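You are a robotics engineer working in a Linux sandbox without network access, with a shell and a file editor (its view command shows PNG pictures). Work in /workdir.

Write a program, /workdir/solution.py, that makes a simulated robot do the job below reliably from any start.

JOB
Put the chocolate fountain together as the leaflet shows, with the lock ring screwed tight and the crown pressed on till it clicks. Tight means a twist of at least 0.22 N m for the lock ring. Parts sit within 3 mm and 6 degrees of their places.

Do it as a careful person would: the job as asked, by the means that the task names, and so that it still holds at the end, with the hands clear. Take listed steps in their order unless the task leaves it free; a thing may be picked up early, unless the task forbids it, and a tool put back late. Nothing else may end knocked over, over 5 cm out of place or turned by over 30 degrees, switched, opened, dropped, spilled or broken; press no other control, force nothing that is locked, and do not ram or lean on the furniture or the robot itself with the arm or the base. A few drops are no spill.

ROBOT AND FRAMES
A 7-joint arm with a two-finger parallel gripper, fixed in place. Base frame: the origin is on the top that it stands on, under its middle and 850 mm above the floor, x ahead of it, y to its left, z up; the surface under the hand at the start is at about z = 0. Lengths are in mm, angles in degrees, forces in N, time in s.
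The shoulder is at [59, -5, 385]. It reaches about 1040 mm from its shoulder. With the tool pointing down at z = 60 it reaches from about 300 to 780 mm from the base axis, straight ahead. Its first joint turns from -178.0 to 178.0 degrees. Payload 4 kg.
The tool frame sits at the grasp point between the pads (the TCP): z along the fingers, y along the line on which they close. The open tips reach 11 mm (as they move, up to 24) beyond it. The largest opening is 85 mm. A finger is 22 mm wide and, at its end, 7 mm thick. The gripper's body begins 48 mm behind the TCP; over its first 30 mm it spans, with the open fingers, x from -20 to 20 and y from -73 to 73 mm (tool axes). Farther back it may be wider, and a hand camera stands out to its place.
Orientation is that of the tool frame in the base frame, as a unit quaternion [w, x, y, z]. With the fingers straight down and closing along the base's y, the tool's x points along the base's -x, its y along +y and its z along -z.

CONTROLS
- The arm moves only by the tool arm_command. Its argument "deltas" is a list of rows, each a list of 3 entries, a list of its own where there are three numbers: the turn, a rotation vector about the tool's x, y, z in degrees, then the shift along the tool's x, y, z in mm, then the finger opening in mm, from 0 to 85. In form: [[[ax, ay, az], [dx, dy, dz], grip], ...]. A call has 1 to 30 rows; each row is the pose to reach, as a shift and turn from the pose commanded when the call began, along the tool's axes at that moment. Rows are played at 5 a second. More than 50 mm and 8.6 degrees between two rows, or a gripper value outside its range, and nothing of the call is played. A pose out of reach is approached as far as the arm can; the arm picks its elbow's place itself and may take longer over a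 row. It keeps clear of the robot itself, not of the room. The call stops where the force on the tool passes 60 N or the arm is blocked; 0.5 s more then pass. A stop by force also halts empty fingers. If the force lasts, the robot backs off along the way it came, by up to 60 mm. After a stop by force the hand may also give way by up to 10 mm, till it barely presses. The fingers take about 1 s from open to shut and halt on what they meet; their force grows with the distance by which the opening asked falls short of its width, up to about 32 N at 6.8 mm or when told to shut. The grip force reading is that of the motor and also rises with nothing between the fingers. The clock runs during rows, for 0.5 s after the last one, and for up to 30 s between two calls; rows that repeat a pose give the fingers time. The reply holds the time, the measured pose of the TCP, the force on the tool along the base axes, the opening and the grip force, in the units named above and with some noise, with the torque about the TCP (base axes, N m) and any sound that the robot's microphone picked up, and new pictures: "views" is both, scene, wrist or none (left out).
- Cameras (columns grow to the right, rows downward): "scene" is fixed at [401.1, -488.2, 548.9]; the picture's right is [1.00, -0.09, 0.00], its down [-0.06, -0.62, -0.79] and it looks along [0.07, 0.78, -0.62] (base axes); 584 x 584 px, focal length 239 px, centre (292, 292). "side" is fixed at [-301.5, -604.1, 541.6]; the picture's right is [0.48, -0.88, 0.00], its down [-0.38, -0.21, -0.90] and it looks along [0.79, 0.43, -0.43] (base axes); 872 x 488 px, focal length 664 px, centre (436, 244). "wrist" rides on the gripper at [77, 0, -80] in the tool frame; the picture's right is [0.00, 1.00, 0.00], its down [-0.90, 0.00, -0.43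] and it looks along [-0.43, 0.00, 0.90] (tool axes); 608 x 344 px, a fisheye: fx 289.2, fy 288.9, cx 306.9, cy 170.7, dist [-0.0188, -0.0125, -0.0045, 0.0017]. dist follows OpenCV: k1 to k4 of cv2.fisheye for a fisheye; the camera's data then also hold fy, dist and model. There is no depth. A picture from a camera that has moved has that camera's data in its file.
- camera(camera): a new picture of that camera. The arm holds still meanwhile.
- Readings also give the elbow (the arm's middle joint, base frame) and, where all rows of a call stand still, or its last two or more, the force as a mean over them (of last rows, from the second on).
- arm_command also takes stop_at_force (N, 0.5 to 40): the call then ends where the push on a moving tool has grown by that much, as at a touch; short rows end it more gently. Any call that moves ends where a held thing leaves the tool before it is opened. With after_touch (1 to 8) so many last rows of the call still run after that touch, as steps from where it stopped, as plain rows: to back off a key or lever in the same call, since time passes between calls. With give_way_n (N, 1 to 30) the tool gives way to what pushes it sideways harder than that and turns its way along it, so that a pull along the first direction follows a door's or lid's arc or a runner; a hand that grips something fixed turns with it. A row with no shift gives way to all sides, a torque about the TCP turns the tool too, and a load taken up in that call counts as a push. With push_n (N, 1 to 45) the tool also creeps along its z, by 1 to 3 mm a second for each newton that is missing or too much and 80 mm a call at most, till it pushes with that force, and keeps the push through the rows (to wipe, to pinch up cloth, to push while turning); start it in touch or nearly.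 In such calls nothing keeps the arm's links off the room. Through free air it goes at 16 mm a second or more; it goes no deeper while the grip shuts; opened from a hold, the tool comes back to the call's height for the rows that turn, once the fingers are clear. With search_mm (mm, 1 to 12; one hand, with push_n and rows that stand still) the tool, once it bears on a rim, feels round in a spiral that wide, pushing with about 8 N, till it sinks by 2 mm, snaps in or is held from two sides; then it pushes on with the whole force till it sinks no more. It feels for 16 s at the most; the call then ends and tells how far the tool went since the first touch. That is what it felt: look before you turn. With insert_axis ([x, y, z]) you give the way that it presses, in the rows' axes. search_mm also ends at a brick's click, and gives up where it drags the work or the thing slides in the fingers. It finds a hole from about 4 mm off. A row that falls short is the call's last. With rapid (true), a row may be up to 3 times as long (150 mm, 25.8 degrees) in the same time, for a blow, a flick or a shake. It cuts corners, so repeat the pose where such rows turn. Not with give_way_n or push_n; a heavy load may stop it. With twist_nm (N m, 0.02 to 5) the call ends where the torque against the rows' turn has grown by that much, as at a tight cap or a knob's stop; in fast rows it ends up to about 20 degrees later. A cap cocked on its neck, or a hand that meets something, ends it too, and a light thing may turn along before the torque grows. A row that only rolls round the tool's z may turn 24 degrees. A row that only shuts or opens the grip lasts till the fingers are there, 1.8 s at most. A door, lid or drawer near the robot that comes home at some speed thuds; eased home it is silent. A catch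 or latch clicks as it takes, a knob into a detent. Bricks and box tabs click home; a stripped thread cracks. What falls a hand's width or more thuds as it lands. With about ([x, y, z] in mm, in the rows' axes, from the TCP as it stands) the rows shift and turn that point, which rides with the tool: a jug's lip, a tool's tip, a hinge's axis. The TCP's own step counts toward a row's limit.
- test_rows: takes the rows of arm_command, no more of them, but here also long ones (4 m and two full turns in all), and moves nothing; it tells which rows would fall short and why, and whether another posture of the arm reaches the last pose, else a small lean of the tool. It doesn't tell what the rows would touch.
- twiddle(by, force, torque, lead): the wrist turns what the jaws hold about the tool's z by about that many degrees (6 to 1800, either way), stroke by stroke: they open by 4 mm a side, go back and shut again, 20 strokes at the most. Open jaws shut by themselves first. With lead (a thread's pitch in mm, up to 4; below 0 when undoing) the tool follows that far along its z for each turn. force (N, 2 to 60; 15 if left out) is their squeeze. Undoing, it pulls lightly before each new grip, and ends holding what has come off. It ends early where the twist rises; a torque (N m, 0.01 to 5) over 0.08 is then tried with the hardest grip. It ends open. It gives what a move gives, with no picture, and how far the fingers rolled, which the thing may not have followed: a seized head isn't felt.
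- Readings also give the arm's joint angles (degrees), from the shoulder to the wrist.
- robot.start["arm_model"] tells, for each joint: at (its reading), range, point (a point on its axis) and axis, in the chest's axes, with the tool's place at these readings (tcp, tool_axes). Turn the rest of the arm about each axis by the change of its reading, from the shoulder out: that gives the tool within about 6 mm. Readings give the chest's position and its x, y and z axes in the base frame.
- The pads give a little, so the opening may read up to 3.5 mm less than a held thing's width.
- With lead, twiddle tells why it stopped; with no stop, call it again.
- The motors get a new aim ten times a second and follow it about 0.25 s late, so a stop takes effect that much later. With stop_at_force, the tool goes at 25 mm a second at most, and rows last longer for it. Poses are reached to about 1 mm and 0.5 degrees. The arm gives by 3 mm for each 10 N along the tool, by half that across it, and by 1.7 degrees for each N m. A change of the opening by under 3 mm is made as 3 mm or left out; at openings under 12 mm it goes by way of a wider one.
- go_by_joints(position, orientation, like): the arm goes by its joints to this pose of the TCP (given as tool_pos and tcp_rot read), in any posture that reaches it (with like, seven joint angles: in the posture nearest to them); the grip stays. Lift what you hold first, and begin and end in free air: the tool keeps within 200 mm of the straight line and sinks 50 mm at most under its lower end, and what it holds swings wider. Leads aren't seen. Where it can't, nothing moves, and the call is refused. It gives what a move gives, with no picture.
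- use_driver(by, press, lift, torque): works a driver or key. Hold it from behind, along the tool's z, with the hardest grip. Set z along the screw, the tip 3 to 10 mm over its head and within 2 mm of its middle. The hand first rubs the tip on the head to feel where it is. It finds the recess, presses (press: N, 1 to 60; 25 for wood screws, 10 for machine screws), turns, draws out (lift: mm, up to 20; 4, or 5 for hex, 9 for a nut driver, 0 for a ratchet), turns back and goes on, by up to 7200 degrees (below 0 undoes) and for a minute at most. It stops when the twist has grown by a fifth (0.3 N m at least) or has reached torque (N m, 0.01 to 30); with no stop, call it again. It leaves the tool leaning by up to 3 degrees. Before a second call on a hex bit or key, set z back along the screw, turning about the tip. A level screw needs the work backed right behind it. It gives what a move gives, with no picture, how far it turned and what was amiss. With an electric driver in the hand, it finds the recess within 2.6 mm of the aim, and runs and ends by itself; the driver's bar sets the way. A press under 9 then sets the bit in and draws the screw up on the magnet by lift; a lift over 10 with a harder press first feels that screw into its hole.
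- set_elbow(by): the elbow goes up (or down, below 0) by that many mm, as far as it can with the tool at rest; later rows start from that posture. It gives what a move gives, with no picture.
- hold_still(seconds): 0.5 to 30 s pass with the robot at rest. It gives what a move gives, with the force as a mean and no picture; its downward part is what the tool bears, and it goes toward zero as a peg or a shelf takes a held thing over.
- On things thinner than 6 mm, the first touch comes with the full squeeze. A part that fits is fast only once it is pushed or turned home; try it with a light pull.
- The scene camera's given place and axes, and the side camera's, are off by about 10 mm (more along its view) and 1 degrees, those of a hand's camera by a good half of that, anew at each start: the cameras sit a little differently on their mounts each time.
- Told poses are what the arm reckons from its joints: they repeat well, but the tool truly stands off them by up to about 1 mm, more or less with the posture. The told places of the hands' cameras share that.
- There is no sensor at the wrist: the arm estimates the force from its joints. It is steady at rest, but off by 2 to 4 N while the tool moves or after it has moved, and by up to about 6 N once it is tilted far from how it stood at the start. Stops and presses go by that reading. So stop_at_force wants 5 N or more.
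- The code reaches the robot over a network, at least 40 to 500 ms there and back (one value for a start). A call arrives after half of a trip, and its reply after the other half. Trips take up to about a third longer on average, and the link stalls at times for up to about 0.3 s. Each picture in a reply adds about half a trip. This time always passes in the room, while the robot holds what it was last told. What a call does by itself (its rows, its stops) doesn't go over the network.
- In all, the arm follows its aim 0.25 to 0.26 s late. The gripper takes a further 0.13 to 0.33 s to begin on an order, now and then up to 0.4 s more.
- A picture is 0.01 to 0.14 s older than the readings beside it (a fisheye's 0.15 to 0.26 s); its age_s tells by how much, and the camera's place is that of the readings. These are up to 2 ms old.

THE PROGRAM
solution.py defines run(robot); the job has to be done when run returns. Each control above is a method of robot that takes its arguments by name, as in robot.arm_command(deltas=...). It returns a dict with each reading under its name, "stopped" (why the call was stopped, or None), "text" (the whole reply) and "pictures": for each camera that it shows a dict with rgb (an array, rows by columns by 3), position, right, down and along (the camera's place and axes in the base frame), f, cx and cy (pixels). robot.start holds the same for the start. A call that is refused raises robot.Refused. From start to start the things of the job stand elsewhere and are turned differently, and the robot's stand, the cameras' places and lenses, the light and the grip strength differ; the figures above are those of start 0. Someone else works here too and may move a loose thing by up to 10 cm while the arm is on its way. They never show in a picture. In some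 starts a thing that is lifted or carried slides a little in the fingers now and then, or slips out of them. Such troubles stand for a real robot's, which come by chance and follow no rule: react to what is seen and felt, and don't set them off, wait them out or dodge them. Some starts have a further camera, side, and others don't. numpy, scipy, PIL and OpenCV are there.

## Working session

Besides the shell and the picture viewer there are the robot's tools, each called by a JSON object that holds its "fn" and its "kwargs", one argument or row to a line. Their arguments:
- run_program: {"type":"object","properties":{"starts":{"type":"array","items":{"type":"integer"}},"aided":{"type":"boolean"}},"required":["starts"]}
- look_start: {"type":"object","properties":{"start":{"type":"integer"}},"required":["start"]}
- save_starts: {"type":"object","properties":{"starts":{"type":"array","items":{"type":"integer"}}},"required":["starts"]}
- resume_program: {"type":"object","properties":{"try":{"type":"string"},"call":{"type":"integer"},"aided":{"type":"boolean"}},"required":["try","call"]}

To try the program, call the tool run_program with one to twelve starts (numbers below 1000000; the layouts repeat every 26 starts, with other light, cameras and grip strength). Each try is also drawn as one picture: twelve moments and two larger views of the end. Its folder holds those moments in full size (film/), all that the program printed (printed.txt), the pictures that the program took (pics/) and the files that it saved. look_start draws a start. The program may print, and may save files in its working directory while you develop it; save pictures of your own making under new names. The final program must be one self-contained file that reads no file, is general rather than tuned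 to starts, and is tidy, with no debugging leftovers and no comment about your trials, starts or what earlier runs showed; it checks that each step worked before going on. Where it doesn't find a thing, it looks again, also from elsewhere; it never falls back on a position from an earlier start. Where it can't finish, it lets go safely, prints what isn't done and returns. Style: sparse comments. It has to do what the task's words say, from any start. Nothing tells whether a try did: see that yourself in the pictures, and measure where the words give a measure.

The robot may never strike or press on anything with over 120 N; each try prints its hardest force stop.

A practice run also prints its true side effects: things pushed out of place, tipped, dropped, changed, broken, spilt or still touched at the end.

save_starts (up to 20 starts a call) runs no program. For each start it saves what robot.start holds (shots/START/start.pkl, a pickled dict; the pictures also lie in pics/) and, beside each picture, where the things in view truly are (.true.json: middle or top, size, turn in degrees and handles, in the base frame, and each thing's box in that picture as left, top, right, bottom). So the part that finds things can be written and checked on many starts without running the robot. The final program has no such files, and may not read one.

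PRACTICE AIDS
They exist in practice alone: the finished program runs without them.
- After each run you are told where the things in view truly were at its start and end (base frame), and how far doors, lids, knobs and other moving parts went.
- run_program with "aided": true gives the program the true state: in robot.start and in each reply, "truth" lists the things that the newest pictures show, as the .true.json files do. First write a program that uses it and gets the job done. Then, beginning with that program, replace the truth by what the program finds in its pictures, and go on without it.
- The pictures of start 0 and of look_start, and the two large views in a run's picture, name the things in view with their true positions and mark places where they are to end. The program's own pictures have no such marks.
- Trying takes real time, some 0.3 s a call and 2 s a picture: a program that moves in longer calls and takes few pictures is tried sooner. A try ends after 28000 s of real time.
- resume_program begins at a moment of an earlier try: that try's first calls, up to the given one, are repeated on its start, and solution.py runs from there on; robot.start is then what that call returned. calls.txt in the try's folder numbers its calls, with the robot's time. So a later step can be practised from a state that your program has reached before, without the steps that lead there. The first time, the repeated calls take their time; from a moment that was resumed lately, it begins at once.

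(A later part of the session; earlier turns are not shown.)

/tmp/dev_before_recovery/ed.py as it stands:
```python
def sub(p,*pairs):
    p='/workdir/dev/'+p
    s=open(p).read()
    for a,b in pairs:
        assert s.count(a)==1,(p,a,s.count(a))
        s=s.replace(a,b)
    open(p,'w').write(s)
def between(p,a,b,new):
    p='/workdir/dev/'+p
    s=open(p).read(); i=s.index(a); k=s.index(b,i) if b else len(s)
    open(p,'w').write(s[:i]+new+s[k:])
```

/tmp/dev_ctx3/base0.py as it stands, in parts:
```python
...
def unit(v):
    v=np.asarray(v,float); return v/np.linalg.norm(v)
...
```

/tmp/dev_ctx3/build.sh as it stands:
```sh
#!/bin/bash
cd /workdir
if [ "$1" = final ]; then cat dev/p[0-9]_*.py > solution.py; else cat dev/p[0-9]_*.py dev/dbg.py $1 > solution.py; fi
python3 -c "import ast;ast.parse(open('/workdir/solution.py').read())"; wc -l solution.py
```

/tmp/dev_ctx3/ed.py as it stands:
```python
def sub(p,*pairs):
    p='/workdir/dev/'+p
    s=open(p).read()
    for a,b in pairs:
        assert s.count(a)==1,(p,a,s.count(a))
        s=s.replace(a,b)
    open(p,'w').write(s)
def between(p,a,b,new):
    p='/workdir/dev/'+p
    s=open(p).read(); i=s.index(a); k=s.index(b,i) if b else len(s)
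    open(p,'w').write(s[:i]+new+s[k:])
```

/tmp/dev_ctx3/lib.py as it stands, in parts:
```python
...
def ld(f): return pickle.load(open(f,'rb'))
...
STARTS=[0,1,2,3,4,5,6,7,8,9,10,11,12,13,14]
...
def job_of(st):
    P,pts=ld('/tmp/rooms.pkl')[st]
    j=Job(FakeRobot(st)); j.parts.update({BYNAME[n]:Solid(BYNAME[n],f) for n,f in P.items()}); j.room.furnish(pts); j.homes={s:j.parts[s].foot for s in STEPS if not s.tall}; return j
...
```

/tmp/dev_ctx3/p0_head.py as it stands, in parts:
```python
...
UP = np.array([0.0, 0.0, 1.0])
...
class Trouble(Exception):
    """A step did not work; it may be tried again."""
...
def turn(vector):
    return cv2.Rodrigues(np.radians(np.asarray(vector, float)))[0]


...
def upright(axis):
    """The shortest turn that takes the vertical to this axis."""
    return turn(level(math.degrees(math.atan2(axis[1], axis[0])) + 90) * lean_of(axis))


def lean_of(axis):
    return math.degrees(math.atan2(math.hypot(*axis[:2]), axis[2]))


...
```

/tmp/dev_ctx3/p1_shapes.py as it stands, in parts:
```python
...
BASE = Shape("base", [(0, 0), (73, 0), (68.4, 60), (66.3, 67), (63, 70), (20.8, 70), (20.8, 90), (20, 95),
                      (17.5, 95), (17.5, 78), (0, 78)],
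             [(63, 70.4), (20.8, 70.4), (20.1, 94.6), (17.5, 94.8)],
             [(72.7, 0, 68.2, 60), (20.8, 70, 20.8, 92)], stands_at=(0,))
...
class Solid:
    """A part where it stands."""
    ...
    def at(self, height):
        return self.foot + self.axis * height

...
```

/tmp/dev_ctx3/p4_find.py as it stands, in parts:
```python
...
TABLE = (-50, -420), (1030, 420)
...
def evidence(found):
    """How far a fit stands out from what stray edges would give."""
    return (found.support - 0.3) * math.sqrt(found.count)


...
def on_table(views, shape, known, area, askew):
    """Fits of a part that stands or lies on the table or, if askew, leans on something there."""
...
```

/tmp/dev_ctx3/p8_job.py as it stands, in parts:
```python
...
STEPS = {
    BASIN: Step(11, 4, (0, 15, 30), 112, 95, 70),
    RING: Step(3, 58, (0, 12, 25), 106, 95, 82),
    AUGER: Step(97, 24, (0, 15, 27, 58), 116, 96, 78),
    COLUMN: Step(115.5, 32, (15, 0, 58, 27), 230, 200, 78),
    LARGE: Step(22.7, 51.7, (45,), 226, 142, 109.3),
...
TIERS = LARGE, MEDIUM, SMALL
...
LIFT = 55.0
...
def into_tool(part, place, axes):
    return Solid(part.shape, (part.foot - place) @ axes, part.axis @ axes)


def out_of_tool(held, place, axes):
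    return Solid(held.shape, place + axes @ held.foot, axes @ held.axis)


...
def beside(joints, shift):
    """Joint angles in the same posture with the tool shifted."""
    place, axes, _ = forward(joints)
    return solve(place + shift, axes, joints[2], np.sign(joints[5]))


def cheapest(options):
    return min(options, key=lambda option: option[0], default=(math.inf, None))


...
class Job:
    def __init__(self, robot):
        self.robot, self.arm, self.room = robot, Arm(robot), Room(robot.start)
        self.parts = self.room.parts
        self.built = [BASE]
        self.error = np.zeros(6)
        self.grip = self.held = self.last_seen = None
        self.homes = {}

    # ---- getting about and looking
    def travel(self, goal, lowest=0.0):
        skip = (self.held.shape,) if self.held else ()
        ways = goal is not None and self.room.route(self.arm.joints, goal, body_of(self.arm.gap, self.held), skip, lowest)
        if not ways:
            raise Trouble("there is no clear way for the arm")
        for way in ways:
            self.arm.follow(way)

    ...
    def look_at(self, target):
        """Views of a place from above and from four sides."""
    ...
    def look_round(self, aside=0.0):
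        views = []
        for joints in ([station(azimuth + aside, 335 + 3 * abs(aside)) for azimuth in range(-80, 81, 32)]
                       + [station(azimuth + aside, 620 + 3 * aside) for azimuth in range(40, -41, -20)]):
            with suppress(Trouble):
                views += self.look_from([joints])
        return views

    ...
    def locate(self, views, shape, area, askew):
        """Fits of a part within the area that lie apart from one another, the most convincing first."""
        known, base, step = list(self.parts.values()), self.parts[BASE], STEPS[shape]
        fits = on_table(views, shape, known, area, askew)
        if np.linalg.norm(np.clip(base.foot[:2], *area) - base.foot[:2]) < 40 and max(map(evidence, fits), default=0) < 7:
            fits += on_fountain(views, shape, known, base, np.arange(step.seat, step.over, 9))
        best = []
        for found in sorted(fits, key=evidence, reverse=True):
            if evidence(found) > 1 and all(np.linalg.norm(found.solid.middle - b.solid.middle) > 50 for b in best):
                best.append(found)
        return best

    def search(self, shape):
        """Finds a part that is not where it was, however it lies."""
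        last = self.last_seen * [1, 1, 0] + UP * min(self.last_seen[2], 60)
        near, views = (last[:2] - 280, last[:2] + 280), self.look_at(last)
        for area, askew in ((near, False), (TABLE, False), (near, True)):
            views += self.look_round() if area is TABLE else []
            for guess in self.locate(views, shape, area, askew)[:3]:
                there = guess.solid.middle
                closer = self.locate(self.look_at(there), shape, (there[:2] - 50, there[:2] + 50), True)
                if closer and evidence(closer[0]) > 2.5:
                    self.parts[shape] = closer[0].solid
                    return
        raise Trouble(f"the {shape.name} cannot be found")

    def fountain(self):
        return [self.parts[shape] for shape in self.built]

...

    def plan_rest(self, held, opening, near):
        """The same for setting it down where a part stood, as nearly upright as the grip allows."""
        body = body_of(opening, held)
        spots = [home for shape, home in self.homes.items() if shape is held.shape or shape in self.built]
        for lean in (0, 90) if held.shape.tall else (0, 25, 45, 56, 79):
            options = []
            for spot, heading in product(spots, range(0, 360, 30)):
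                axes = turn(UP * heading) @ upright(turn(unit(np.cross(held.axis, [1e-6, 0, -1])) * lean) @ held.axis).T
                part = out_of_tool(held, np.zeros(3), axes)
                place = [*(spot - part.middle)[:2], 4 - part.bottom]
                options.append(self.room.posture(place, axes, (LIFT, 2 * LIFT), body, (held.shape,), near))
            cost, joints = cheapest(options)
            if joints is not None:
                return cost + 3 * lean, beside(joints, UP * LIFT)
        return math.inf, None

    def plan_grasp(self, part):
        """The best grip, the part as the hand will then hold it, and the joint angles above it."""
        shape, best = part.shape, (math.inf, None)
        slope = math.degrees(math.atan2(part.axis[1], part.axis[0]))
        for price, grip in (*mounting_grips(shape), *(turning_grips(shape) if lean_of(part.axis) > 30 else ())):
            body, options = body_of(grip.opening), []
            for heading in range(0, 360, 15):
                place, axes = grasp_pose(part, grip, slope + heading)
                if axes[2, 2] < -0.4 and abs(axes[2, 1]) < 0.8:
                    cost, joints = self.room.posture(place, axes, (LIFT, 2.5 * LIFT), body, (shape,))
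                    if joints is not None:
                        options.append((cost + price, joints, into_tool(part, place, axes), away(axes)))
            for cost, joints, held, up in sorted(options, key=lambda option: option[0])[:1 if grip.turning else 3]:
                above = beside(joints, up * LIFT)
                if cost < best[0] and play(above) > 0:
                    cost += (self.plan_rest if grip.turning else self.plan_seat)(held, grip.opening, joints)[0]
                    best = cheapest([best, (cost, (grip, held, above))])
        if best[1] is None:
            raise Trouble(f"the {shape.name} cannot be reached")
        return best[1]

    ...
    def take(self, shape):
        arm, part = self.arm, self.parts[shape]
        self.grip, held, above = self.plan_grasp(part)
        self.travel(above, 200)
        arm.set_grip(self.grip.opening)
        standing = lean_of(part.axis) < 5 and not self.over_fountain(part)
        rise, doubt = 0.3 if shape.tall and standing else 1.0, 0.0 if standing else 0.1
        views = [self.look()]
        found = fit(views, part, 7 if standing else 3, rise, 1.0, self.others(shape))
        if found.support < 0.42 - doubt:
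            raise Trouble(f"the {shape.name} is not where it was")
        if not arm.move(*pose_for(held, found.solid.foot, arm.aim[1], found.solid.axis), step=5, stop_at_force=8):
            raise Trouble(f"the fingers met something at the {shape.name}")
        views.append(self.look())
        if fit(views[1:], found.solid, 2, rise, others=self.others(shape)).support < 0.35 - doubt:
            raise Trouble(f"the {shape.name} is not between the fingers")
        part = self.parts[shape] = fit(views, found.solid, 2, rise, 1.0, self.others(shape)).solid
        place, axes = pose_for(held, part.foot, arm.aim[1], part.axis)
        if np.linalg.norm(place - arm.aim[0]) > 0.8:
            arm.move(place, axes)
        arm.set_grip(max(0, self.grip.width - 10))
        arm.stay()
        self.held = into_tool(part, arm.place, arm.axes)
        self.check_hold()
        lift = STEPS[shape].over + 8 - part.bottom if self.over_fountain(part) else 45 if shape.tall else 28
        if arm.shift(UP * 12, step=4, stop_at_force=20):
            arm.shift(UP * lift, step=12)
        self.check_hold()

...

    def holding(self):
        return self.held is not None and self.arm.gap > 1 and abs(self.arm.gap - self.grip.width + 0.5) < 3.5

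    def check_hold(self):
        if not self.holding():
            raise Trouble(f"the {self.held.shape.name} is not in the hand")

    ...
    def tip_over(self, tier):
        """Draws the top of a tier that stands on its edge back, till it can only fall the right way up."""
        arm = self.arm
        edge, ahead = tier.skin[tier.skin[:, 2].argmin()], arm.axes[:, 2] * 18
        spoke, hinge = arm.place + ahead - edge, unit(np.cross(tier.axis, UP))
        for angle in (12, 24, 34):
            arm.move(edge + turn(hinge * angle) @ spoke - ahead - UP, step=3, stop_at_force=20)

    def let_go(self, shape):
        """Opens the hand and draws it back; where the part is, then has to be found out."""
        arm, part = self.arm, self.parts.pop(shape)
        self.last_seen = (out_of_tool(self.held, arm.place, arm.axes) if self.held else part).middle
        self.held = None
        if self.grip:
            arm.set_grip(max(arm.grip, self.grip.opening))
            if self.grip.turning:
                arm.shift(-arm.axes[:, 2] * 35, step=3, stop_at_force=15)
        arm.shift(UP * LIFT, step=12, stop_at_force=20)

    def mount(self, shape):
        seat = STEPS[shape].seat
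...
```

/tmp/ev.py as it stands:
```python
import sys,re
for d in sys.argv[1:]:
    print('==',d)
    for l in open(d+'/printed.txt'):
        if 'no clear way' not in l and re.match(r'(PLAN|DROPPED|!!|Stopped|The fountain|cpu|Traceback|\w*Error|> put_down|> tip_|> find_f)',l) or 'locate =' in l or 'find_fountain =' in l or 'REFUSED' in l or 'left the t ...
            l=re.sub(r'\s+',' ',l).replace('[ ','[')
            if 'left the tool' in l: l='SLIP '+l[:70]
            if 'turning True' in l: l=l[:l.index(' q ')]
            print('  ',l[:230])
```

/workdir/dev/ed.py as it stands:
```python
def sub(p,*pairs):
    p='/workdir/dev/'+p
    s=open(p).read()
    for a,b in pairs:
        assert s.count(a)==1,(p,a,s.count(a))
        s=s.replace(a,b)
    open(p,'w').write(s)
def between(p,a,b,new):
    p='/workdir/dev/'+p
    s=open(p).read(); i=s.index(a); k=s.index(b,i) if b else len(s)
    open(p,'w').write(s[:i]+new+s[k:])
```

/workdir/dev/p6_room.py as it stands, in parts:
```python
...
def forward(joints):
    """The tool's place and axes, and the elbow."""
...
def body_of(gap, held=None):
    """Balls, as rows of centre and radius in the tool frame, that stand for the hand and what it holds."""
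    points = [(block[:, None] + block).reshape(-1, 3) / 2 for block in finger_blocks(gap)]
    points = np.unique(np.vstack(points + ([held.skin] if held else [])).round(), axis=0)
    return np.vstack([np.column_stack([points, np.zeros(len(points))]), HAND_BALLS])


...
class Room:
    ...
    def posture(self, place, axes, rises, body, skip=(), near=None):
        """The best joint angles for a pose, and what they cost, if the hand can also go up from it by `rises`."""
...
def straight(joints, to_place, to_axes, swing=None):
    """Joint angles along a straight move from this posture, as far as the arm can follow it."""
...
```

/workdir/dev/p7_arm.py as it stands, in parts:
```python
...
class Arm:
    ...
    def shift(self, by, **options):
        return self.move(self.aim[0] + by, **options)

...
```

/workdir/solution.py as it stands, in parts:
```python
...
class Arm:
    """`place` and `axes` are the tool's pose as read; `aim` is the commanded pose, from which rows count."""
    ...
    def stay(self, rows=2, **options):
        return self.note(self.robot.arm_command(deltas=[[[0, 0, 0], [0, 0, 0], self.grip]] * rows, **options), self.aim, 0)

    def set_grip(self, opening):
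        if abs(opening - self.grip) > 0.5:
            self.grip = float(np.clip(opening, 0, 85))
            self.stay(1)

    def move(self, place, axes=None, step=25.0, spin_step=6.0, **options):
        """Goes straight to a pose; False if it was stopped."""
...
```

```bash
cd /workdir; python3 - <<'EOF'
exec(open('/workdir/dev/ed.py').read())
sub('p8_job.py',
('''        skip = (self.held.shape,) if self.held else ()
        ways = goal is not None and self.room.route(self.arm.joints, goal, body_of(self.arm.gap, self.held), skip, lowest)
        if not ways:
''','''        skip = (self.held.shape,) if self.held else ()
        route = partial(self.room.route, self.arm.joints, goal, body_of(self.arm.gap, self.held), skip)
        ways = goal is not None and (route(lowest) or route(leaving=True))
        if not ways:
'''),
('''        known, base, step = list(self.parts.values()), self.parts[BASE], STEPS[shape]
        fits = on_table(views, shape, known, area, askew)
''','''        if not views:
            return []
        known, base, step = list(self.parts.values()), self.parts[BASE], STEPS[shape]
        fits = on_table(views, shape, known, area, askew)
'''),
('''        self.homes = {}
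''','''        self.homes, self.tried = {}, []
'''),
('''        self.held = into_tool(part, arm.place, arm.axes)
        self.check_hold()
''','''        self.held = into_tool(part, arm.place, arm.axes)
        self.check_hold(7)
'''),
('''    def holding(self):
        return self.held is not None and self.arm.gap > 1 and abs(self.arm.gap - self.grip.width + 0.5) < 3.5

    def check_hold(self):
        if not self.holding():
''','''    def holding(self, slack=3.5):
        return self.held is not None and self.arm.gap > 1 and abs(self.arm.gap - self.grip.width + 0.5) < slack

    def check_hold(self, slack=3.5):
        if not self.holding(slack):
'''),
('''        arm.shift(UP * LIFT, step=12, stop_at_force=20)

    def mount''','''        room = partial(self.room.clearance, body=body_of(arm.gap))
        if room(straight(arm.joints, arm.place + UP * LIFT, arm.axes)[-1]) > min(8, room(arm.joints) - 1) or arm.place[2] < 120:
            arm.shift(UP * LIFT, step=12, stop_at_force=20)

    def mount'''),
)
between('p8_job.py','    def search(self','    def fountain(self','''    def sightings(self, shape):
        """Fits of a lost part, each from a close look at a likely place: near where it was, then all over the table."""
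        last = self.last_seen * [1, 1, 0] + UP * min(self.last_seen[2], 60)
        near, views, seen = (last[:2] - 280, last[:2] + 280), self.look_at(last), []
        for area, askew in ((near, False), (TABLE, False), (near, True)):
            views += self.look_round() if area is TABLE else []
            for guess in self.locate(views, shape, area, askew)[:3]:
                there = guess.solid.middle
                if all(np.linalg.norm(there - old) > 25 for old in seen):
                    seen.append(there)
                    yield from self.locate(self.look_at(there), shape, (there[:2] - 50, there[:2] + 50), True)[:1]

    def search(self, shape):
        """Finds a part that is not where it was, however it lies; a doubtful place counts less each time it is tried."""
        best = -math.inf, None
        for found in self.sightings(shape):
            rating = evidence(found) - 0.6 * sum(np.linalg.norm(found.solid.middle - old) < 20 for old in self.tried)
            if evidence(found) > 1.8 and rating > best[0]:
                best = rating, found.solid
            if rating > 4:
                break
        if best[1] is None:
            raise Trouble(f"the {shape.name} cannot be found")
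        self.parts[shape] = best[1]
        self.tried.append(best[1].middle)

''')
between('p8_job.py','    def plan_rest(self','    def plan_grasp(self','''    def plan_rest(self, held, opening, near):
        """The same for setting it down where a part stood, as nearly upright as the grip allows."""
        body, homes = body_of(opening, held), np.array(list(self.homes.values()))
        spots = [home for shape, home in self.homes.items() if shape is held.shape or shape in self.built]
        for lean in (0, 90) if held.shape.tall else (0, 25, 45, 56, 79):
            options = []
            leads = (held.shape.radius + 45, held.shape.radius) if held.shape in TIERS and lean > 60 else (0,)
            for spot, heading, lead in product(spots, range(0, 360, 30), leads):
                axes = turn(UP * heading) @ upright(turn(unit(np.cross(held.axis, [1e-6, 0, -1])) * lean) @ held.axis).T
                part = out_of_tool(held, np.zeros(3), axes)
                middle = (spot + part.axis * lead)[:2]
                if (middle > homes.min(0)[:2] - 40).all() and (middle < homes.max(0)[:2] + 40).all():
                    place = [*(middle - part.middle[:2]), 4 - part.bottom]
                    cost, joints = self.room.posture(place, axes, (LIFT, 2 * LIFT), body, (held.shape,), near)
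                    options.append((cost + leads[0] - lead, joints))
            cost, joints = cheapest(options)
            if joints is not None:
                return cost + 3 * lean, beside(joints, UP * LIFT)
        return math.inf, None

''')
EOF
cat > /tmp/plan3.py <<'EOF'
exec(open('/workdir/dev/lib.py').read())
from multiprocessing import Pool
def one(st):
    j=job_of(st); out=[]
    for sh in STEPS:
        home=j.parts[sh]
        if sh in TIERS:
            part=Solid(sh,home.foot+UP*sh.height,-UP+[1e-6,0,0]); j.parts[sh]=part
            try:
                t=time.time(); g,held,q=j.plan_grasp(part); c,qq=j.plan_rest(held,g.opening,q); p=out_of_tool(held,*forward(qq)[:2])
                land=p.middle-unit(p.axis*[1,1,0])*(sh.radius+45)
                out.append((sh.name[:5],round(c),round(lean_of(p.axis)),p.middle[:2].round().tolist(),land[:2].round().tolist(),round(min(np.linalg.norm((land-h)[:2]) for h in j.homes.values())),round(time.time()-t)))
            except Trouble: out.append((sh.name,'none'))
        j.parts[sh]=Solid(sh,j.parts[BASE].at(STEPS[sh].seat)); j.built.append(sh)
    return st,out
if __name__=='__main__':
    with Pool(2) as p:
        for r in p.map(one,STARTS): print(*r)
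EOF
time python3 /tmp/plan3.py
```

```text
0 [('large', 246, 79, [674.0, -110.0], [621.0, -203.0], 2, 5), ('mediu', 244, 79, [290.0, -111.0], [242.0, -194.0], 2, 5), ('small', 254, 79, [243.0, -111.0], [243.0, -194.0], 2, 7)]
1 [('large', 247, 79, [292.0, -99.0], [239.0, -192.0], 2, 4), ('mediu', 245, 79, [240.0, -97.0], [240.0, -192.0], 2, 5), ('small', 254, 79, [240.0, -109.0], [240.0, -192.0], 2, 6)]
2 [('large', 258, 79, [508.0, -118.0], [454.0, -25.0], 2, 4), ('mediu', 249, 79, [324.0, 38.0], [276.0, 121.0], 2, 6), ('small', 249, 79, [318.0, 49.0], [276.0, 120.0], 2, 7)]
3 [('large', 259, 79, [444.0, 97.0], [444.0, 204.0], 2, 3), ('mediu', 257, 79, [380.0, 152.0], [297.0, 200.0], 2, 4), ('small', 250, 79, [369.0, 158.0], [298.0, 200.0], 2, 6)]
4 [('large', 249, 79, [238.0, -39.0], [238.0, -146.0], 2, 4), ('mediu', 245, 79, [238.0, -51.0], [238.0, -146.0], 2, 4), ('small', 254, 79, [238.0, -63.0], [238.0, -146.0], 2, 6)]
5 [('large', 247, 79, [253.0, -84.0], [200.0, -177.0], 2, 4), ('mediu', 244, 79, [247.0, -95.0], [200.0, -177.0], 2, 6), ('small', 246, 79, [683.0, -59.0], [642.0, -131.0], 2, 9)]
6 [('large', 247, 79, [682.0, -131.0], [629.0, -224.0], 2, 4), ('mediu', 245, 79, [238.0, -85.0], [238.0, -180.0], 2, 4), ('small', 251, 79, [670.0, -151.0], [629.0, -223.0], 2, 6)]
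7 [('large', 245, 79, [678.0, -126.0], [625.0, -219.0], 2, 4), ('mediu', 249, 79, [240.0, -112.0], [240.0, -207.0], 2, 7), ('small', 260, 79, [240.0, -124.0], [240.0, -207.0], 2, 9)]
8 [('large', 247, 79, [293.0, -103.0], [239.0, -196.0], 2, 6), ('mediu', 245, 79, [240.0, -101.0], [240.0, -196.0], 2, 6), ('small', 255, 79, [240.0, -113.0], [240.0, -196.0], 2, 9)]
9 [('large', 246, 79, [665.0, -142.0], [612.0, -235.0], 2, 6), ('mediu', 246, 79, [235.0, -120.0], [235.0, -215.0], 2, 6), ('small', 257, 79, [235.0, -132.0], [235.0, -215.0], 2, 8)]
10 [('large', 248, 79, [302.0, -113.0], [248.0, -205.0], 2, 5), ('mediu', 244, 79, [296.0, -123.0], [248.0, -205.0], 2, 5), ('small', 246, 79, [819.0, 33.0], [777.0, -39.0], 2, 7)]
11 [('large', 252, 79, [242.0, -109.0], [242.0, -216.0], 2, 5), ('mediu', 247, 79, [289.0, -133.0], [241.0, -216.0], 2, 6), ('small', 246, 79, [730.0, -57.0], [688.0, -129.0], 2, 8)]
12 [('large', 254, 79, [433.0, -33.0], [433.0, 74.0], 2, 5), ('mediu', 249, 79, [335.0, 32.0], [287.0, 114.0], 2, 6), ('small', 247, 79, [329.0, 42.0], [287.0, 114.0], 2, 8)]
13 [('large', 263, 79, [601.0, 9.0], [508.0, 62.0], 2, 5), ('mediu', 249, 79, [309.0, 159.0], [261.0, 241.0], 2, 6), ('small', 250, 79, [303.0, 169.0], [261.0, 241.0], 2, 8)]
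14 [('large', 253, 79, [240.0, -113.0], [240.0, -220.0], 2, 5), ('mediu', 249, 79, [240.0, -125.0], [240.0, -220.0], 2, 6), ('small', 258, 79, [240.0, -137.0], [240.0, -220.0], 2, 7)]
real	2m21.673s
user	4m11.070s
sys	0m2.810s
```

```bash
cd /workdir; cat > /tmp/dl.py <<'EOF'
exec(open('/workdir/dev/lib.py').read())
import collections
out=collections.defaultdict(list)
for d in sorted(glob.glob('/workdir/runs/024_start*')):
    for x in ld(d+'/views.pkl'):
        if 'drop' in x:
            D=x['drop']; t=D.get('truth'); b=D['parts']['base'][0]
            out[D['shape']].append((round(np.linalg.norm((np.array(t['centre'])-b)[:2])),t['centre'][2],t['tilt']) if t else None)
for k,v in out.items(): print(k,v)
EOF
python3 /tmp/dl.py; dev/build.sh dev/topple.py
```

```text
basin [(168, 18.0, 0), (203, 18.0, 0), (232, 18.0, 0)]
lock ring [(122, 9.0, 176), (118, 7.0, 180)]
medium tier [(214, 20.0, 172), (214, 21.0, 169)]
crown [(237, 10.0, 180), (267, 22.0, 80)]
column [(128, 23.0, 95), (152, 23.0, 95), (222, 23.0, 95)]
small tier [(70, 121.0, 71)]
large tier [(214, 18.0, 180)]
1685 solution.py
```

{"fn": "run_program", "kwargs": {
  "starts": [7,4,12,10],
  "aided": true
}}

```text
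start 7: the program ran to its end; ended at 1046 s after 448 calls; force stops 0; side effects: none; picture: runs/029_start7/film.png
truly, at the start (base frame, mm): fountain base middle [437.0, -222.0, 48.0], turned 5.0 degrees; fountain basin middle [240.0, -206.0, 18.0], turned -1.0 degrees; fountain auger middle [100.0, -263.0, 78.0], turned 0.0 degrees; fountain column middle [305.0, -40.0, 72.0], turned -1.0 degrees; large fountain tier middle [627.0, -218.0, 18.0], turned 18.0 degrees; medium fountain tier middle [781.0, -173.0, 17.0], turned 80.0 degrees; small fountain tier middle [778.0, -19.0, 14.0], turned 85.0 degrees; lock ring middle [399.0, -57.0, 7.0], turned -86.0 degrees; fountain crown middle [688.0, 6.0, 10.0], turned 10.0 degrees
truly, at the end (base frame, mm): fountain base middle [437.0, -222.0, 48.0], turned 4.0 degrees; fountain basin middle [437.0, -218.0, 88.0], turned -26.0 degrees; fountain auger middle [437.0, -217.0, 148.0], turned 99.0 degrees; fountain column middle [437.0, -217.0, 150.0], turned -60.0 degrees; large fountain tier middle [437.0, -217.0, 126.0], turned -6.0 degrees; medium fountain tier middle [437.0, -217.0, 160.0], turned 20.0 degrees; small fountain tier middle [437.0, -217.0, 191.0], turned 105.0 degrees; lock ring middle [437.0, -218.0, 80.0], turned -95.0 degrees; fountain crown middle [437.0, -217.0, 222.0], turned -9.0 degrees; fountain leaflet middle [419.0, 110.0, 133.0], turned -2.0 degrees

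start 4: the program ran to its end; ended at 1586 s after 733 calls; force stops 0; side effects: none; picture: runs/029_start4/film.png
truly, at the start (base frame, mm): fountain base middle [433.0, -206.0, 48.0], turned 2.0 degrees; fountain basin middle [238.0, -144.0, 18.0], turned -1.0 degrees; fountain auger middle [100.0, -263.0, 78.0], turned 0.0 degrees; fountain column middle [100.0, -173.0, 80.0], turned 0.0 degrees; large fountain tier middle [605.0, -232.0, 18.0], turned 172.0 degrees; medium fountain tier middle [755.0, -228.0, 17.0], turned -2.0 degrees; small fountain tier middle [609.0, -65.0, 15.0], turned 95.0 degrees; lock ring middle [407.0, -50.0, 7.0], turned -25.0 degrees; fountain crown middle [762.0, -119.0, 12.0], turned -109.0 degrees; fountain leaflet middle [364.0, 132.0, 133.0], turned 0.0 degrees
truly, at the end (base frame, mm): fountain base middle [433.0, -206.0, 48.0], turned 2.0 degrees; fountain basin middle [433.0, -203.0, 88.0], turned -37.0 degrees; fountain auger middle [433.0, -202.0, 148.0], turned 100.0 degrees; fountain column middle [433.0, -202.0, 150.0], turned 79.0 degrees; large fountain tier middle [433.0, -202.0, 126.0], turned -23.0 degrees; medium fountain tier middle [303.0, -136.0, 15.0], turned 40.0 degrees; small fountain tier middle [609.0, -65.0, 15.0], turned 95.0 degrees; lock ring middle [433.0, -202.0, 80.0], turned -34.0 degrees; fountain crown middle [762.0, -119.0, 12.0], turned -109.0 degrees; cake pillar middle [27.0, -213.0, 70.0], turned 0.0 degrees; cake pillar middle [-25.0, -213.0, 70.0], turned 0.0 degrees; yellow sugar rose middle [6.0, -273.0, 30.0], turned 0.0 degrees; fountain leaflet middle [364.0, 132.0, 133.0], turned 0.0 degrees; star topper middle [-86.0, -212.0, 54.0], turned 0.0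 degrees; yellow sugar rose middle [-55.0, -273.0, 30.0], turned 0.0 degrees

start 12: the program ran to its end; ended at 1790 s after 852 calls; force stops 0; side effects: none; picture: runs/029_start12/film.png
truly, at the start (base frame, mm): fountain base middle [604.0, 83.0, 48.0], turned -179.0 degrees; fountain basin middle [808.0, -40.0, 18.0], turned 178.0 degrees; fountain auger middle [950.0, 113.0, 78.0], turned 180.0 degrees; fountain column middle [629.0, -74.0, 72.0], turned 96.0 degrees; large fountain tier middle [433.0, 73.0, 18.0], turned 176.0 degrees; medium fountain tier middle [288.0, 113.0, 17.0], turned -82.0 degrees; small fountain tier middle [399.0, -207.0, 14.0], turned -155.0 degrees; lock ring middle [493.0, -58.0, 9.0], turned -176.0 degrees; fountain crown middle [286.0, -125.0, 10.0], turned 136.0 degrees
truly, at the end (base frame, mm): fountain base middle [605.0, 83.0, 48.0], turned 175.0 degrees; fountain basin middle [604.0, 79.0, 88.0], turned 150.0 degrees; fountain auger middle [604.0, 78.0, 148.0], turned -121.0 degrees; fountain column middle [604.0, 79.0, 150.0], turned 115.0 degrees; large fountain tier middle [604.0, 78.0, 126.0], turned 102.0 degrees; medium fountain tier middle [604.0, 79.0, 160.0], turned -47.0 degrees; small fountain tier middle [604.0, 79.0, 191.0], turned -67.0 degrees; lock ring middle [604.0, 79.0, 80.0], turned -112.0 degrees; fountain crown middle [604.0, 79.0, 222.0], turned -122.0 degrees

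start 10: the program ran to its end; ended at 2850 s after 1160 calls; force stops 0; side effects: none; picture: runs/029_start10/film.png
truly, at the start (base frame, mm): fountain base middle [436.0, -235.0, 48.0], turned -175.0 degrees; fountain basin middle [248.0, -203.0, 18.0], turned 0.0 degrees; fountain auger middle [100.0, -263.0, 78.0], turned 0.0 degrees; fountain column middle [100.0, -173.0, 80.0], turned 0.0 degrees; large fountain tier middle [615.0, -210.0, 18.0], turned -2.0 degrees; medium fountain tier middle [779.0, -204.0, 17.0], turned -63.0 degrees; small fountain tier middle [777.0, -37.0, 15.0], turned 93.0 degrees; lock ring middle [670.0, 34.0, 7.0], turned 70.0 degrees; fountain crown middle [403.0, -76.0, 10.0], turned -131.0 degrees; fountain leaflet middle [393.0, 121.0, 133.0], turned 0.0 degrees
truly, at the end (base frame, mm): fountain base middle [436.0, -235.0, 48.0], turned -175.0 degrees; fountain basin middle [437.0, -239.0, 88.0], turned -20.0 degrees; fountain auger middle [436.0, -239.0, 148.0], turned 103.0 degrees; fountain column middle [437.0, -239.0, 150.0], turned 103.0 degrees; large fountain tier middle [437.0, -239.0, 126.0], turned 154.0 degrees; medium fountain tier middle [436.0, -239.0, 160.0], turned -37.0 degrees; small fountain tier middle [822.0, 59.0, 14.0], turned -24.0 degrees; lock ring middle [436.0, -239.0, 80.0], turned 20.0 degrees; fountain crown middle [403.0, -75.0, 10.0], turned -131.0 degrees
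```

```bash
cd /workdir; python3 /tmp/ev.py runs/029_start4 | tail -32 | cut -c1-190; python3 /tmp/ev.py runs/029_start10 | tail -42 | cut -c1-190
```

```text
    locate = v72-75 11.7/0.74 [295. -54.7 15. ] lean 180 TRUE [295.0, -55.0, 15.0] tilt 180 rel [-138.4 147.7 14.3] 
    locate = v76-80 13.0/0.74 [295.1 -54.9 15.3] lean 179 TRUE [295.0, -55.0, 15.0] tilt 180 rel [-138.4 147.7 14.3] 
    plan_grasp = pad [0. 47.3 0. ] z [0. -3.1 9.5] x [10. 0. 0.] w 4 turning True
   > put_down 
   > tip_over 
    locate = v83-86 13.1/0.79 [230.7 -137.8 15.4] lean 180 TRUE [238.0, -119.0, 44.0] tilt 41 rel [-195.4 83.7 43.3] 
    locate = v87-90 12.4/0.77 [230.8 -137.9 15.6] lean 180 TRUE [238.0, -119.0, 44.0] tilt 41 rel [-195.4 83.7 43.3] 
    plan_grasp = pad [0. 47.3 0. ] z [0. -3.1 9.5] x [10. 0. 0.] w 4 turning True
   !! TROUBLE the medium tier is not where it was 
    locate = v92-95 12.8/0.78 [216.8 -199.3 15.2] lean 180 TRUE [219.0, -189.0, 15.0] tilt 180 rel [-214.4 13.7 14.3] 
    locate = v96-99 12.4/0.77 [216.8 -199.7 15.7] lean 180 TRUE [219.0, -189.0, 15.0] tilt 180 rel [-214.4 13.7 14.3] 
    plan_grasp = pad [0. 47.3 0. ] z [0. -3.1 9.5] x [10. 0. 0.] w 4 turning True
   > put_down 
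   > tip_over 
    locate = v102-105 12.8/0.78 [280.4 -98.2 15.6] lean 180 TRUE [280.0, -98.0, 15.0] tilt 180 rel [-153.4 104.7 14.3] 
    locate = v106-109 12.1/0.75 [280.3 -98.4 15.3] lean 179 TRUE [280.0, -98.0, 15.0] tilt 180 rel [-153.4 104.7 14.3] 
    plan_grasp = pad [0. 47.3 0. ] z [0. -3.1 9.5] x [10. 0. 0.] w 4 turning True
   > put_down 
   > tip_over 
    locate = v112-115 11.8/0.75 [182.4 -103.1 15.5] lean 180 TRUE [234.0, -119.0, 42.0] tilt 41 rel [-199.4 83.7 41.3] 
    locate = v116-119 11.6/0.73 [182.5 -103. 15.1] lean 180 TRUE [234.0, -119.0, 42.0] tilt 41 rel [-199.4 83.7 41.3] 
    plan_grasp = pad [0. 47.3 0. ] z [0. -3.1 9.5] x [10. 0. 0.] w 4 turning True
   > put_down 
   > tip_over 
    locate = v122-125 12.3/0.76 [291.8 -114.5 15.5] lean 180 TRUE [292.0, -114.0, 15.0] tilt 180 rel [-141.4 88.7 14.3] 
    locate = v126-129 11.1/0.73 [292. -114.6 15.3] lean 180 TRUE [292.0, -114.0, 15.0] tilt 180 rel [-141.4 88.7 14.3] 
    plan_grasp = pad [0. 47.3 0. ] z [0. -3.1 9.5] x [10. 0. 0.] w 4 turning True
   > put_down 
   > tip_over 
   !! TROUBLE the medium tier does not get onto its seat 
   Stopped, as the medium tier does not get onto its seat. Not done: put on the medium tier, put on the small tier, put on the crown, press the crown on. 
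   cpu 159 views 132 
    locate = v128-131 8.3/0.63 [259.8 -155.7 14.3] lean 0 TRUE [259.0, -155.0, 15.0] tilt 0 rel [-178.6 84.1 13.7] 
   > put_down 
   DROPPED laid small tier 96 
   !! TROUBLE laid down on purpose 
    locate = v139-142 9.8/0.72 [256.5 -229. 13.3] lean 180 TRUE [255.0, -228.0, 14.0] tilt 180 rel [-182.5 11.3 12.5] 
    locate = v143-146 9.0/0.69 [256.4 -228.7 13.3] lean 179 TRUE [255.0, -228.0, 14.0] tilt 180 rel [-182.5 11.3 12.5] 
    plan_grasp = pad [0. -35.3 0. ] z [0. 3.1 9.5] x [10. 0. 0.] w 4 turning True
   > put_down 
   > tip_over 
    locate = v149-151 7.8/0.69 [843.3 52.8 14.8] lean 179 TRUE [804.0, 1.0, 35.0] tilt 42 rel [366.5 240.3 33.5] 
    locate = v152-154 8.6/0.72 [843.1 52.7 15.1] lean 180 TRUE [804.0, 1.0, 35.0] tilt 42 rel [366.5 240.3 33.5] 
    plan_grasp = pad [0. -35.3 0. ] z [0. 3.1 9.5] x [10. 0. 0.] w 4 turning True
   > put_down 
   > tip_over 
    locate = v157-159 8.5/0.72 [805.2 -4.8 15.1] lean 180 TRUE [804.0, -5.0, 14.0] tilt 180 rel [366.5 234.3 12.5] 
    locate = v160-162 8.5/0.72 [805.3 -4.8 15.2] lean 179 TRUE [804.0, -5.0, 14.0] tilt 180 rel [366.5 234.3 12.5] 
    plan_grasp = pad [0. -35.3 0. ] z [0. 3.1 9.5] x [10. 0. 0.] w 4 turning True
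   > put_down 
   > tip_over 
    locate = v165-167 6.9/0.64 [808.8 74.4 14.4] lean 179 TRUE [804.0, 8.0, 35.0] tilt 41 rel [366.5 247.3 33.5] 
    locate = v168-170 8.2/0.70 [808.6 74.2 14.9] lean 180 TRUE [804.0, 8.0, 35.0] tilt 41 rel [366.5 247.3 33.5] 
    plan_grasp = pad [0. -35.3 0. ] z [0. 3.1 9.5] x [10. 0. 0.] w 4 turning True
   > put_down 
   > tip_over 
    locate = v173-175 9.0/0.74 [798. -11.7 15. ] lean 180 TRUE [805.0, 1.0, 34.0] tilt 41 rel [367.5 240.3 32.5] 
    locate = v176-178 8.6/0.72 [797.9 -11.5 15.4] lean 180 TRUE [805.0, 1.0, 34.0] tilt 41 rel [367.5 240.3 32.5] 
    plan_grasp = pad [0. -35.3 0. ] z [0. 3.1 9.5] x [10. 0. 0.] w 4 turning True
   > put_down 
   > tip_over 
    locate = v181-183 7.9/0.70 [840.1 20.7 15.2] lean 180 TRUE [839.0, 20.0, 14.0] tilt 180 rel [401.5 259.3 12.5] 
    locate = v184-186 8.5/0.72 [839.9 20.7 14.8] lean 180 TRUE [839.0, 20.0, 14.0] tilt 180 rel [401.5 259.3 12.5] 
    plan_grasp = pad [0. -35.3 0. ] z [0. 3.1 9.5] x [10. 0. 0.] w 4 turning True
   > put_down 
   > tip_over 
    locate = v189-191 7.9/0.69 [809.3 12.7 14.5] lean 179 TRUE [808.0, 12.0, 14.0] tilt 180 rel [370.5 251.3 12.5] 
    locate = v192-194 8.5/0.72 [809.6 12.7 15.1] lean 178 TRUE [808.0, 12.0, 14.0] tilt 180 rel [370.5 251.3 12.5] 
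    plan_grasp = pad [0. -35.3 0. ] z [0. 3.1 9.5] x [10. 0. 0.] w 4 turning True
   > put_down 
   > tip_over 
   !! TROUBLE the small tier does not get onto its seat 
   Stopped, as the small tier does not get onto its seat. Not done: put on the small tier, put on the crown, press the crown on. 
   cpu 255 views 197 
```

```bash
cd /workdir; f=runs/029_start4/printed.txt; n=$(grep -n "> tip_over" $f | sed -n 2p | cut -d: -f1); grep -n "> tip_over" $f | tr '\n' ' '; echo; for k in 1 3 4; do n=$(grep -n "> tip_over" $f | sed -n ${k}p | cut -d: -f1); sed -n "$((n-3)),$((n+9))p" $f | cut -c1-200; done; f=runs/026_start4/printed.txt; n=$(grep -n "> tip_over" $f | sed -n 1p | cut -d: -f1); sed -n "$((n-3)),$((n+9))p" $f | cut -c1-200
```

```text
364:> tip_over  560:> tip_over  636:> tip_over  750:> tip_over  820:> tip_over  890:> tip_over  961:> tip_over  
   #258 go_by 0  t548.7 p[271.5, -88.8, 178.8] F[-0.5, -0.5, -1.8] gap 2.0 q3 -0.6 H[ 1.1 33.4 65.6] tilt 56 
   #259 arm_c 5 {'stop_at_force': 8} t550.8 p[271.5, -88.6, 142.0] F[-2.0, 0.4, -1.1] gap 2.0 q3 -0.7 H[ 0.7 33.5 66.3] tilt 57 
   #260 arm_c 11 {'stop_at_force': 6} t553.5 p[271.5, -88.8, 119.8] F[-1.1, 0.9, -1.2] gap 2.0 q3 -0.7 H[ 1.1 33.3 65.7] tilt 57 
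> tip_over 
   #261 arm_c 9 {'stop_at_force': 20} t555.9 p[259.2, -109.8, 112.8] F[-1.8, 0.4, -1.8] gap 2.0 q3 0.5 H[ 0.5 33.3 65.3] tilt 57 
   #262 arm_c 9 {'stop_at_force': 20} t558.3 p[247.7, -128.9, 101.1] F[-2.2, -0.2, -1.2] gap 2.0 q3 2.3 H[ 1.  33.8 65.6] tilt 56 
   #263 arm_c 7 {'stop_at_force': 20} t560.2 p[239.6, -143.0, 88.5] F[-1.9, -0.6, 2.1] gap 2.8 q3 2.8 H[ 0.5 25.9 71.2] tilt 46 
> let_go large tier
   #264 arm_c 1  t562.5 p[239.5, -143.1, 88.6] F[-0.6, -1.2, -0.3] gap 19.9 q3 2.8  
   #265 arm_c 12 {'stop_at_force': 15} t565.4 p[221.9, -172.8, 92.2] F[-2.6, 1.7, -2.1] gap 19.9 q3 4.1  
   #266 arm_c 5 {'stop_at_force': 20} t568.2 p[222.1, -172.2, 146.5] F[-2.8, -1.5, -0.6] gap 19.9 q3 4.0  
> search large tier
   #267 arm_c 1  t570.0 p[222.1, -172.3, 146.3] F[-2.8, -1.7, -0.8] gap 85.1 q3 4.0  
   #467 go_by 0  t989.6 p[240.2, -89.0, 154.3] F[-1.2, -0.2, -1.8] gap 4.5 q3 2.7 H[  0.3 -31.3  51.9] tilt 64 
   #468 arm_c 5 {'stop_at_force': 8} t991.6 p[240.3, -88.9, 117.4] F[-0.5, -0.9, -3.6] gap 4.5 q3 2.1 H[  0.4 -31.5  51.8] tilt 64 
   #469 arm_c 11 {'stop_at_force': 6} t994.4 p[240.1, -89.2, 95.7] F[-1.2, -0.2, -3.2] gap 4.8 q3 2.3 H[  0.2 -31.7  52.2] tilt 65 
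> tip_over 
   #470 arm_c 7 {'stop_at_force': 20} t996.4 p[240.0, -108.3, 89.6] F[0.7, 0.9, -1.8] gap 4.8 q3 3.0 H[  0.2 -31.8  51.2] tilt 64 
   #471 arm_c 7 {'stop_at_force': 20} t998.3 p[239.3, -125.0, 82.0] F[-0.6, 0.6, 2.2] gap 5.6 q3 3.5 H[ -0.4 -26.2  55.7] tilt 55 
   #472 arm_c 7 {'stop_at_force': 20} t1000.3 p[239.1, -139.4, 71.6] F[-0.2, -0.8, 3.5] gap 6.7 q3 4.0 H[  0.5 -19.1  61.3] tilt 44 
> let_go medium tier
   #473 arm_c 1  t1002.3 p[238.9, -139.2, 72.0] F[-1.6, 1.2, -2.6] gap 19.9 q3 3.9  
   #474 arm_c 12 {'stop_at_force': 15} t1005.3 p[239.5, -174.4, 73.3] F[-0.4, -0.6, -1.8] gap 19.9 q3 5.2  
   #475 arm_c 5 {'stop_at_force': 20} t1008.1 p[239.1, -174.1, 128.8] F[-0.6, 0.5, -3.2] gap 19.9 q3 5.9  
> search medium tier
   #476 arm_c 1  t1009.9 p[239.1, -174.1, 128.6] F[-0.7, 0.5, -3.1] gap 84.8 q3 5.8  
   #555 go_by 0  t1182.5 p[237.4, -89.1, 154.7] F[0.0, 0.8, -4.3] gap 2.8 q3 2.6 H[ -0.5 -31.2  52.5] tilt 64 
   #556 arm_c 5 {'stop_at_force': 8} t1184.5 p[237.8, -89.2, 117.6] F[-1.7, 1.1, -3.3] gap 2.8 q3 2.9 H[ -0.2 -31.1  52.6] tilt 64 
   #557 arm_c 11 {'stop_at_force': 6} t1187.3 p[237.6, -89.1, 95.4] F[1.0, 1.0, -2.8] gap 2.8 q3 2.4 H[ -0.4 -31.9  52.6] tilt 64 
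> tip_over 
   #558 arm_c 7 {'stop_at_force': 20} t1189.3 p[237.6, -108.2, 89.3] F[-1.8, -0.5, -3.7] gap 2.8 q3 3.1 H[ -0.4 -31.8  52.7] tilt 64 
   #559 arm_c 7 {'stop_at_force': 20} t1191.3 p[237.6, -125.7, 81.1] F[-1.3, 1.6, 1.3] gap 3.6 q3 3.6 H[ -0.4 -26.7  57.2] tilt 56 
   #560 arm_c 6 {'stop_at_force': 20} t1193.0 p[237.6, -139.9, 70.7] F[-1.6, -2.1, 3.4] gap 4.8 q3 4.0 H[ -0.4 -19.6  61.6] tilt 45 
> let_go medium tier
   #561 arm_c 1  t1195.2 p[237.4, -139.9, 71.1] F[-1.5, 1.7, -1.2] gap 19.9 q3 4.0  
   #562 arm_c 12 {'stop_at_force': 15} t1198.2 p[237.8, -173.8, 73.0] F[0.2, 0.7, -2.1] gap 19.9 q3 5.1  
   #563 arm_c 5 {'stop_at_force': 20} t1201.0 p[238.2, -174.0, 128.0] F[-0.4, 0.0, -2.3] gap 19.9 q3 5.7  
> search medium tier
   #564 arm_c 1  t1202.8 p[238.2, -174.0, 127.9] F[0.0, -0.1, -2.4] gap 85.1 q3 5.7  
   #370 go_by 0  t786.3 p[583.2, -268.7, 177.5] F[-1.4, -0.1, -2.3] gap 2.0 q3 -21.7 H[ 0.9 34.2 66.5] tilt 56 
   #371 arm_c 5 {'stop_at_force': 8} t788.3 p[583.5, -269.0, 140.7] F[0.2, -0.4, -1.7] gap 2.0 q3 -21.2 H[ 1.1 34.3 65.9] tilt 57 
   #372 arm_c 11 {'stop_at_force': 6} t791.1 p[583.5, -269.2, 119.0] F[-0.3, -0.1, -2.0] gap 2.0 q3 -21.0 H[ 0.9 33.5 66. ] tilt 57 
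> tip_over 
   #373 arm_c 9 {'stop_at_force': 20} t793.5 p[571.9, -290.0, 111.3] F[-1.4, -0.4, -2.4] gap 2.0 q3 -20.5 H[ 1.6 33.8 66.2] tilt 57 
   #374 arm_c 9 {'stop_at_force': 20} t795.8 p[560.4, -308.8, 100.1] F[-1.5, -0.1, -0.1] gap 2.0 q3 -20.3 H[ 1.2 31.6 67.6] tilt 54 
   #375 arm_c 7 {'stop_at_force': 20} t797.8 p[552.3, -322.2, 87.3] F[-0.6, 0.3, 1.2] gap 3.1 q3 -20.4 H[ 0.8 23.3 72.7] tilt 44 
> let_go large tier
   #376 arm_c 1  t799.0 p[552.3, -321.9, 86.1] F[-0.8, 0.0, -0.9] gap 19.9 q3 -20.1  
   #377 arm_c 12 {'stop_at_force': 15} t803.8 p[534.0, -349.8, 92.6] F[-1.2, -0.9, -1.0] gap 19.9 q3 15.0  
   #378 arm_c 5 {'stop_at_force': 20} t806.6 p[534.7, -352.6, 147.4] F[-2.5, -0.5, -1.5] gap 19.9 q3 15.6  
> search large tier
   #379 arm_c 1  t808.4 p[534.7, -352.2, 147.0] F[-2.0, -0.3, -1.5] gap 84.8 q3 15.5  
```

```bash
cd /workdir; grep -n "1000.3\|994.4" runs/029_start4/calls.txt; cat > dev/ex13.py <<'EOF'


def run(robot):
    np.set_printoptions(suppress=True, precision=1, linewidth=200)
    arm = Arm(robot); arm.grip = 0
    def show(tag):
        r = arm.stay(1, views="both")
        print(tag, arm.place, arm.gap, r['contact_force'], [(t['centre'], t['tilt']) for t in r['truth'] if 'medium' in t['name']])
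    print(arm.axes)
    show('start')
    arm.set_grip(20); show('open')
    for k in range(3):
        arm.shift(-arm.axes[:, 2] * 12, step=3, stop_at_force=15); show('back')
    for k in range(3):
        arm.shift(UP * 18, step=12, stop_at_force=20); show('up')
EOF
cat dev/p[0-9]_*.py dev/ex13.py > solution.py
```

```text
469:469 994.4 s arm_command
472:472 1000.3 s arm_command
```

{"fn": "resume_program", "kwargs": {
  "try": "029_start4",
  "call": 472,
  "aided": true
}}

```text
start 4: the program ran to its end; ended at 1017 s after 15 calls; force stops 0; side effects: none; picture: runs/030_start4/film.png
truly, at the start (base frame, mm): fountain base middle [433.0, -206.0, 48.0], turned 2.0 degrees; fountain basin middle [238.0, -144.0, 18.0], turned -1.0 degrees; fountain auger middle [100.0, -263.0, 78.0], turned 0.0 degrees; fountain column middle [100.0, -173.0, 80.0], turned 0.0 degrees; large fountain tier middle [605.0, -232.0, 18.0], turned 172.0 degrees; medium fountain tier middle [755.0, -228.0, 17.0], turned -2.0 degrees; small fountain tier middle [609.0, -65.0, 15.0], turned 95.0 degrees; lock ring middle [407.0, -50.0, 7.0], turned -25.0 degrees; fountain crown middle [762.0, -119.0, 12.0], turned -109.0 degrees; fountain leaflet middle [364.0, 132.0, 133.0], turned 0.0 degrees
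truly, at the end (base frame, mm): fountain base middle [433.0, -206.0, 48.0], turned 2.0 degrees; fountain basin middle [433.0, -203.0, 88.0], turned -37.0 degrees; fountain auger middle [433.0, -202.0, 148.0], turned 100.0 degrees; fountain column middle [433.0, -202.0, 150.0], turned 79.0 degrees; large fountain tier middle [433.0, -202.0, 126.0], turned -23.0 degrees; medium fountain tier middle [210.0, -84.0, 15.0], turned -140.0 degrees; small fountain tier middle [609.0, -65.0, 15.0], turned 95.0 degrees; lock ring middle [433.0, -202.0, 80.0], turned -34.0 degrees; fountain crown middle [762.0, -119.0, 12.0], turned -109.0 degrees; cake pillar middle [27.0, -213.0, 70.0], turned 0.0 degrees; yellow sugar rose middle [6.0, -273.0, 30.0], turned 0.0 degrees; cake pillar middle [-25.0, -213.0, 70.0], turned 0.0 degrees; yellow sugar rose middle [-55.0, -273.0, 30.0], turned 0.0 degrees; fountain leaflet middle [364.0, 132.0, 133.0], turned 0.0 degrees; star topper middle [-86.0, -212.0, 54.0], turned 0.0 degrees; pink sugar rose middle [-114.0, -273.0, 30.0], turned 0.0 degrees
[[-1.   0.   0. ]
 [ 0.   0.1  1. ]
 [ 0.   1.  -0.1]]
start [ 239.1 -139.4   71.4] 6.7 [-0.4, -0.7, 3.6] [([239.0, -81.0, 45.0], 44)]
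open [ 238.9 -139.2   71.9] 19.9 [-0.8, -1.5, -2.4] [([239.0, -84.0, 43.0], 40)]
back [ 239.2 -151.5   70.6] 19.9 [-0.9, -0.3, -1.3] [([238.0, -96.0, 43.0], 39)]
back [ 238.5 -163.3   72.1] 19.9 [-1.7, -1.0, -1.7] [([238.0, -108.0, 43.0], 40)]
back [ 238.7 -175.3   74.3] 19.9 [-2.0, 1.1, -2.7] [([237.0, -121.0, 44.0], 41)]
up [ 238.8 -175.5   92. ] 19.9 [-1.1, 0.5, -2.1] [([237.0, -128.0, 50.0], 58)]
up [ 238.6 -175.2  109.9] 19.9 [0.4, 0.1, -3.0] [([210.0, -84.0, 15.0], 180)]
up [ 238.8 -174.8  128.1] 19.9 [0.0, -0.3, -2.8] [([210.0, -84.0, 15.0], 180)]
```

```bash
cd /workdir; python3 - <<'EOF'
exec(open('/workdir/dev/ed.py').read())
sub('p8_job.py',
('''        """Draws the top of a tier that stands on its edge back, till it can only fall the right way up."""
''','''        """Draws the top of a tier that stands on its edge back, and lets it slide off the finger the right way up."""
'''),
('''            arm.move(edge + turn(hinge * angle) @ spoke - ahead - UP, step=3, stop_at_force=20)
''','''            arm.move(edge + turn(hinge * angle) @ spoke - ahead - UP, step=3, stop_at_force=20)
        lip, back, level_axes = arm.place + ahead, -unit(ahead * [1, 1, 0]), arm.axes
        for angle, opening, retreat in ((25, 20, 5), (60, 40, 20), (60, 40, 55)):
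            arm.set_grip(opening)
            axes = turn(-hinge * angle) @ level_axes
            arm.move(lip + back * retreat - UP * 8 - axes[:, 2] * 18, axes, step=4, spin_step=3, stop_at_force=15)
'''))
EOF
cat > dev/ex13.py <<'EOF'


def run(robot):
    np.set_printoptions(suppress=True, precision=1, linewidth=200)
    arm = Arm(robot); arm.grip = 0
    def show(tag):
        r = arm.stay(1, views="both")
        print(tag, arm.place, arm.gap, r['contact_force'], [(t['name'][:3], t['centre'], t['tilt']) for t in r['truth'] if 'tier' in t['name'] and np.linalg.norm(t['centre'] - arm.place) < 150])
    show('start')
    ahead = arm.axes[:, 2] * 18; hinge = unit(np.cross(ahead, UP))
    lip, back, level_axes = arm.place + ahead, -unit(ahead * [1, 1, 0]), arm.axes
    for angle, opening, retreat in ((25, 20, 5), (60, 40, 20), (60, 40, 55)):
        arm.set_grip(opening)
        axes = turn(-hinge * angle) @ level_axes
        print(arm.move(lip + back * retreat - UP * 8 - axes[:, 2] * 18, axes, step=4, spin_step=3, stop_at_force=15), axes[:, 2]); show(angle)
    arm.shift(UP * 55, step=12, stop_at_force=20); show('up')
EOF
cat dev/p[0-9]_*.py dev/ex13.py > solution.py; f=runs/029_start10/printed.txt; grep -A3 "> tip_over" $f | grep -B1 -e "^--" | cut -c1-140 | tail -8
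```

```text
   #999 arm_c 7 {'stop_at_force': 20} t2472.6 p[783.8, -34.2, 58.4] F[0.2, -4.3, 17.3] gap 8.6 q3 0.4 H[-3.2 16.1 50.5] tilt 47 
--
--
   #1052 arm_c 6 {'stop_at_force': 20} t2594.4 p[784.7, -31.0, 58.6] F[-2.1, 0.0, 18.5] gap 8.2 q3 0.6 H[-1.9 16.4 50.8] tilt 47 
--
--
   #1104 arm_c 7 {'stop_at_force': 20} t2713.7 p[783.7, -31.0, 58.6] F[0.9, -1.0, 20.7] gap 6.6 q3 0.3 H[-0.6 16.8 49.1] tilt 49 
--
```

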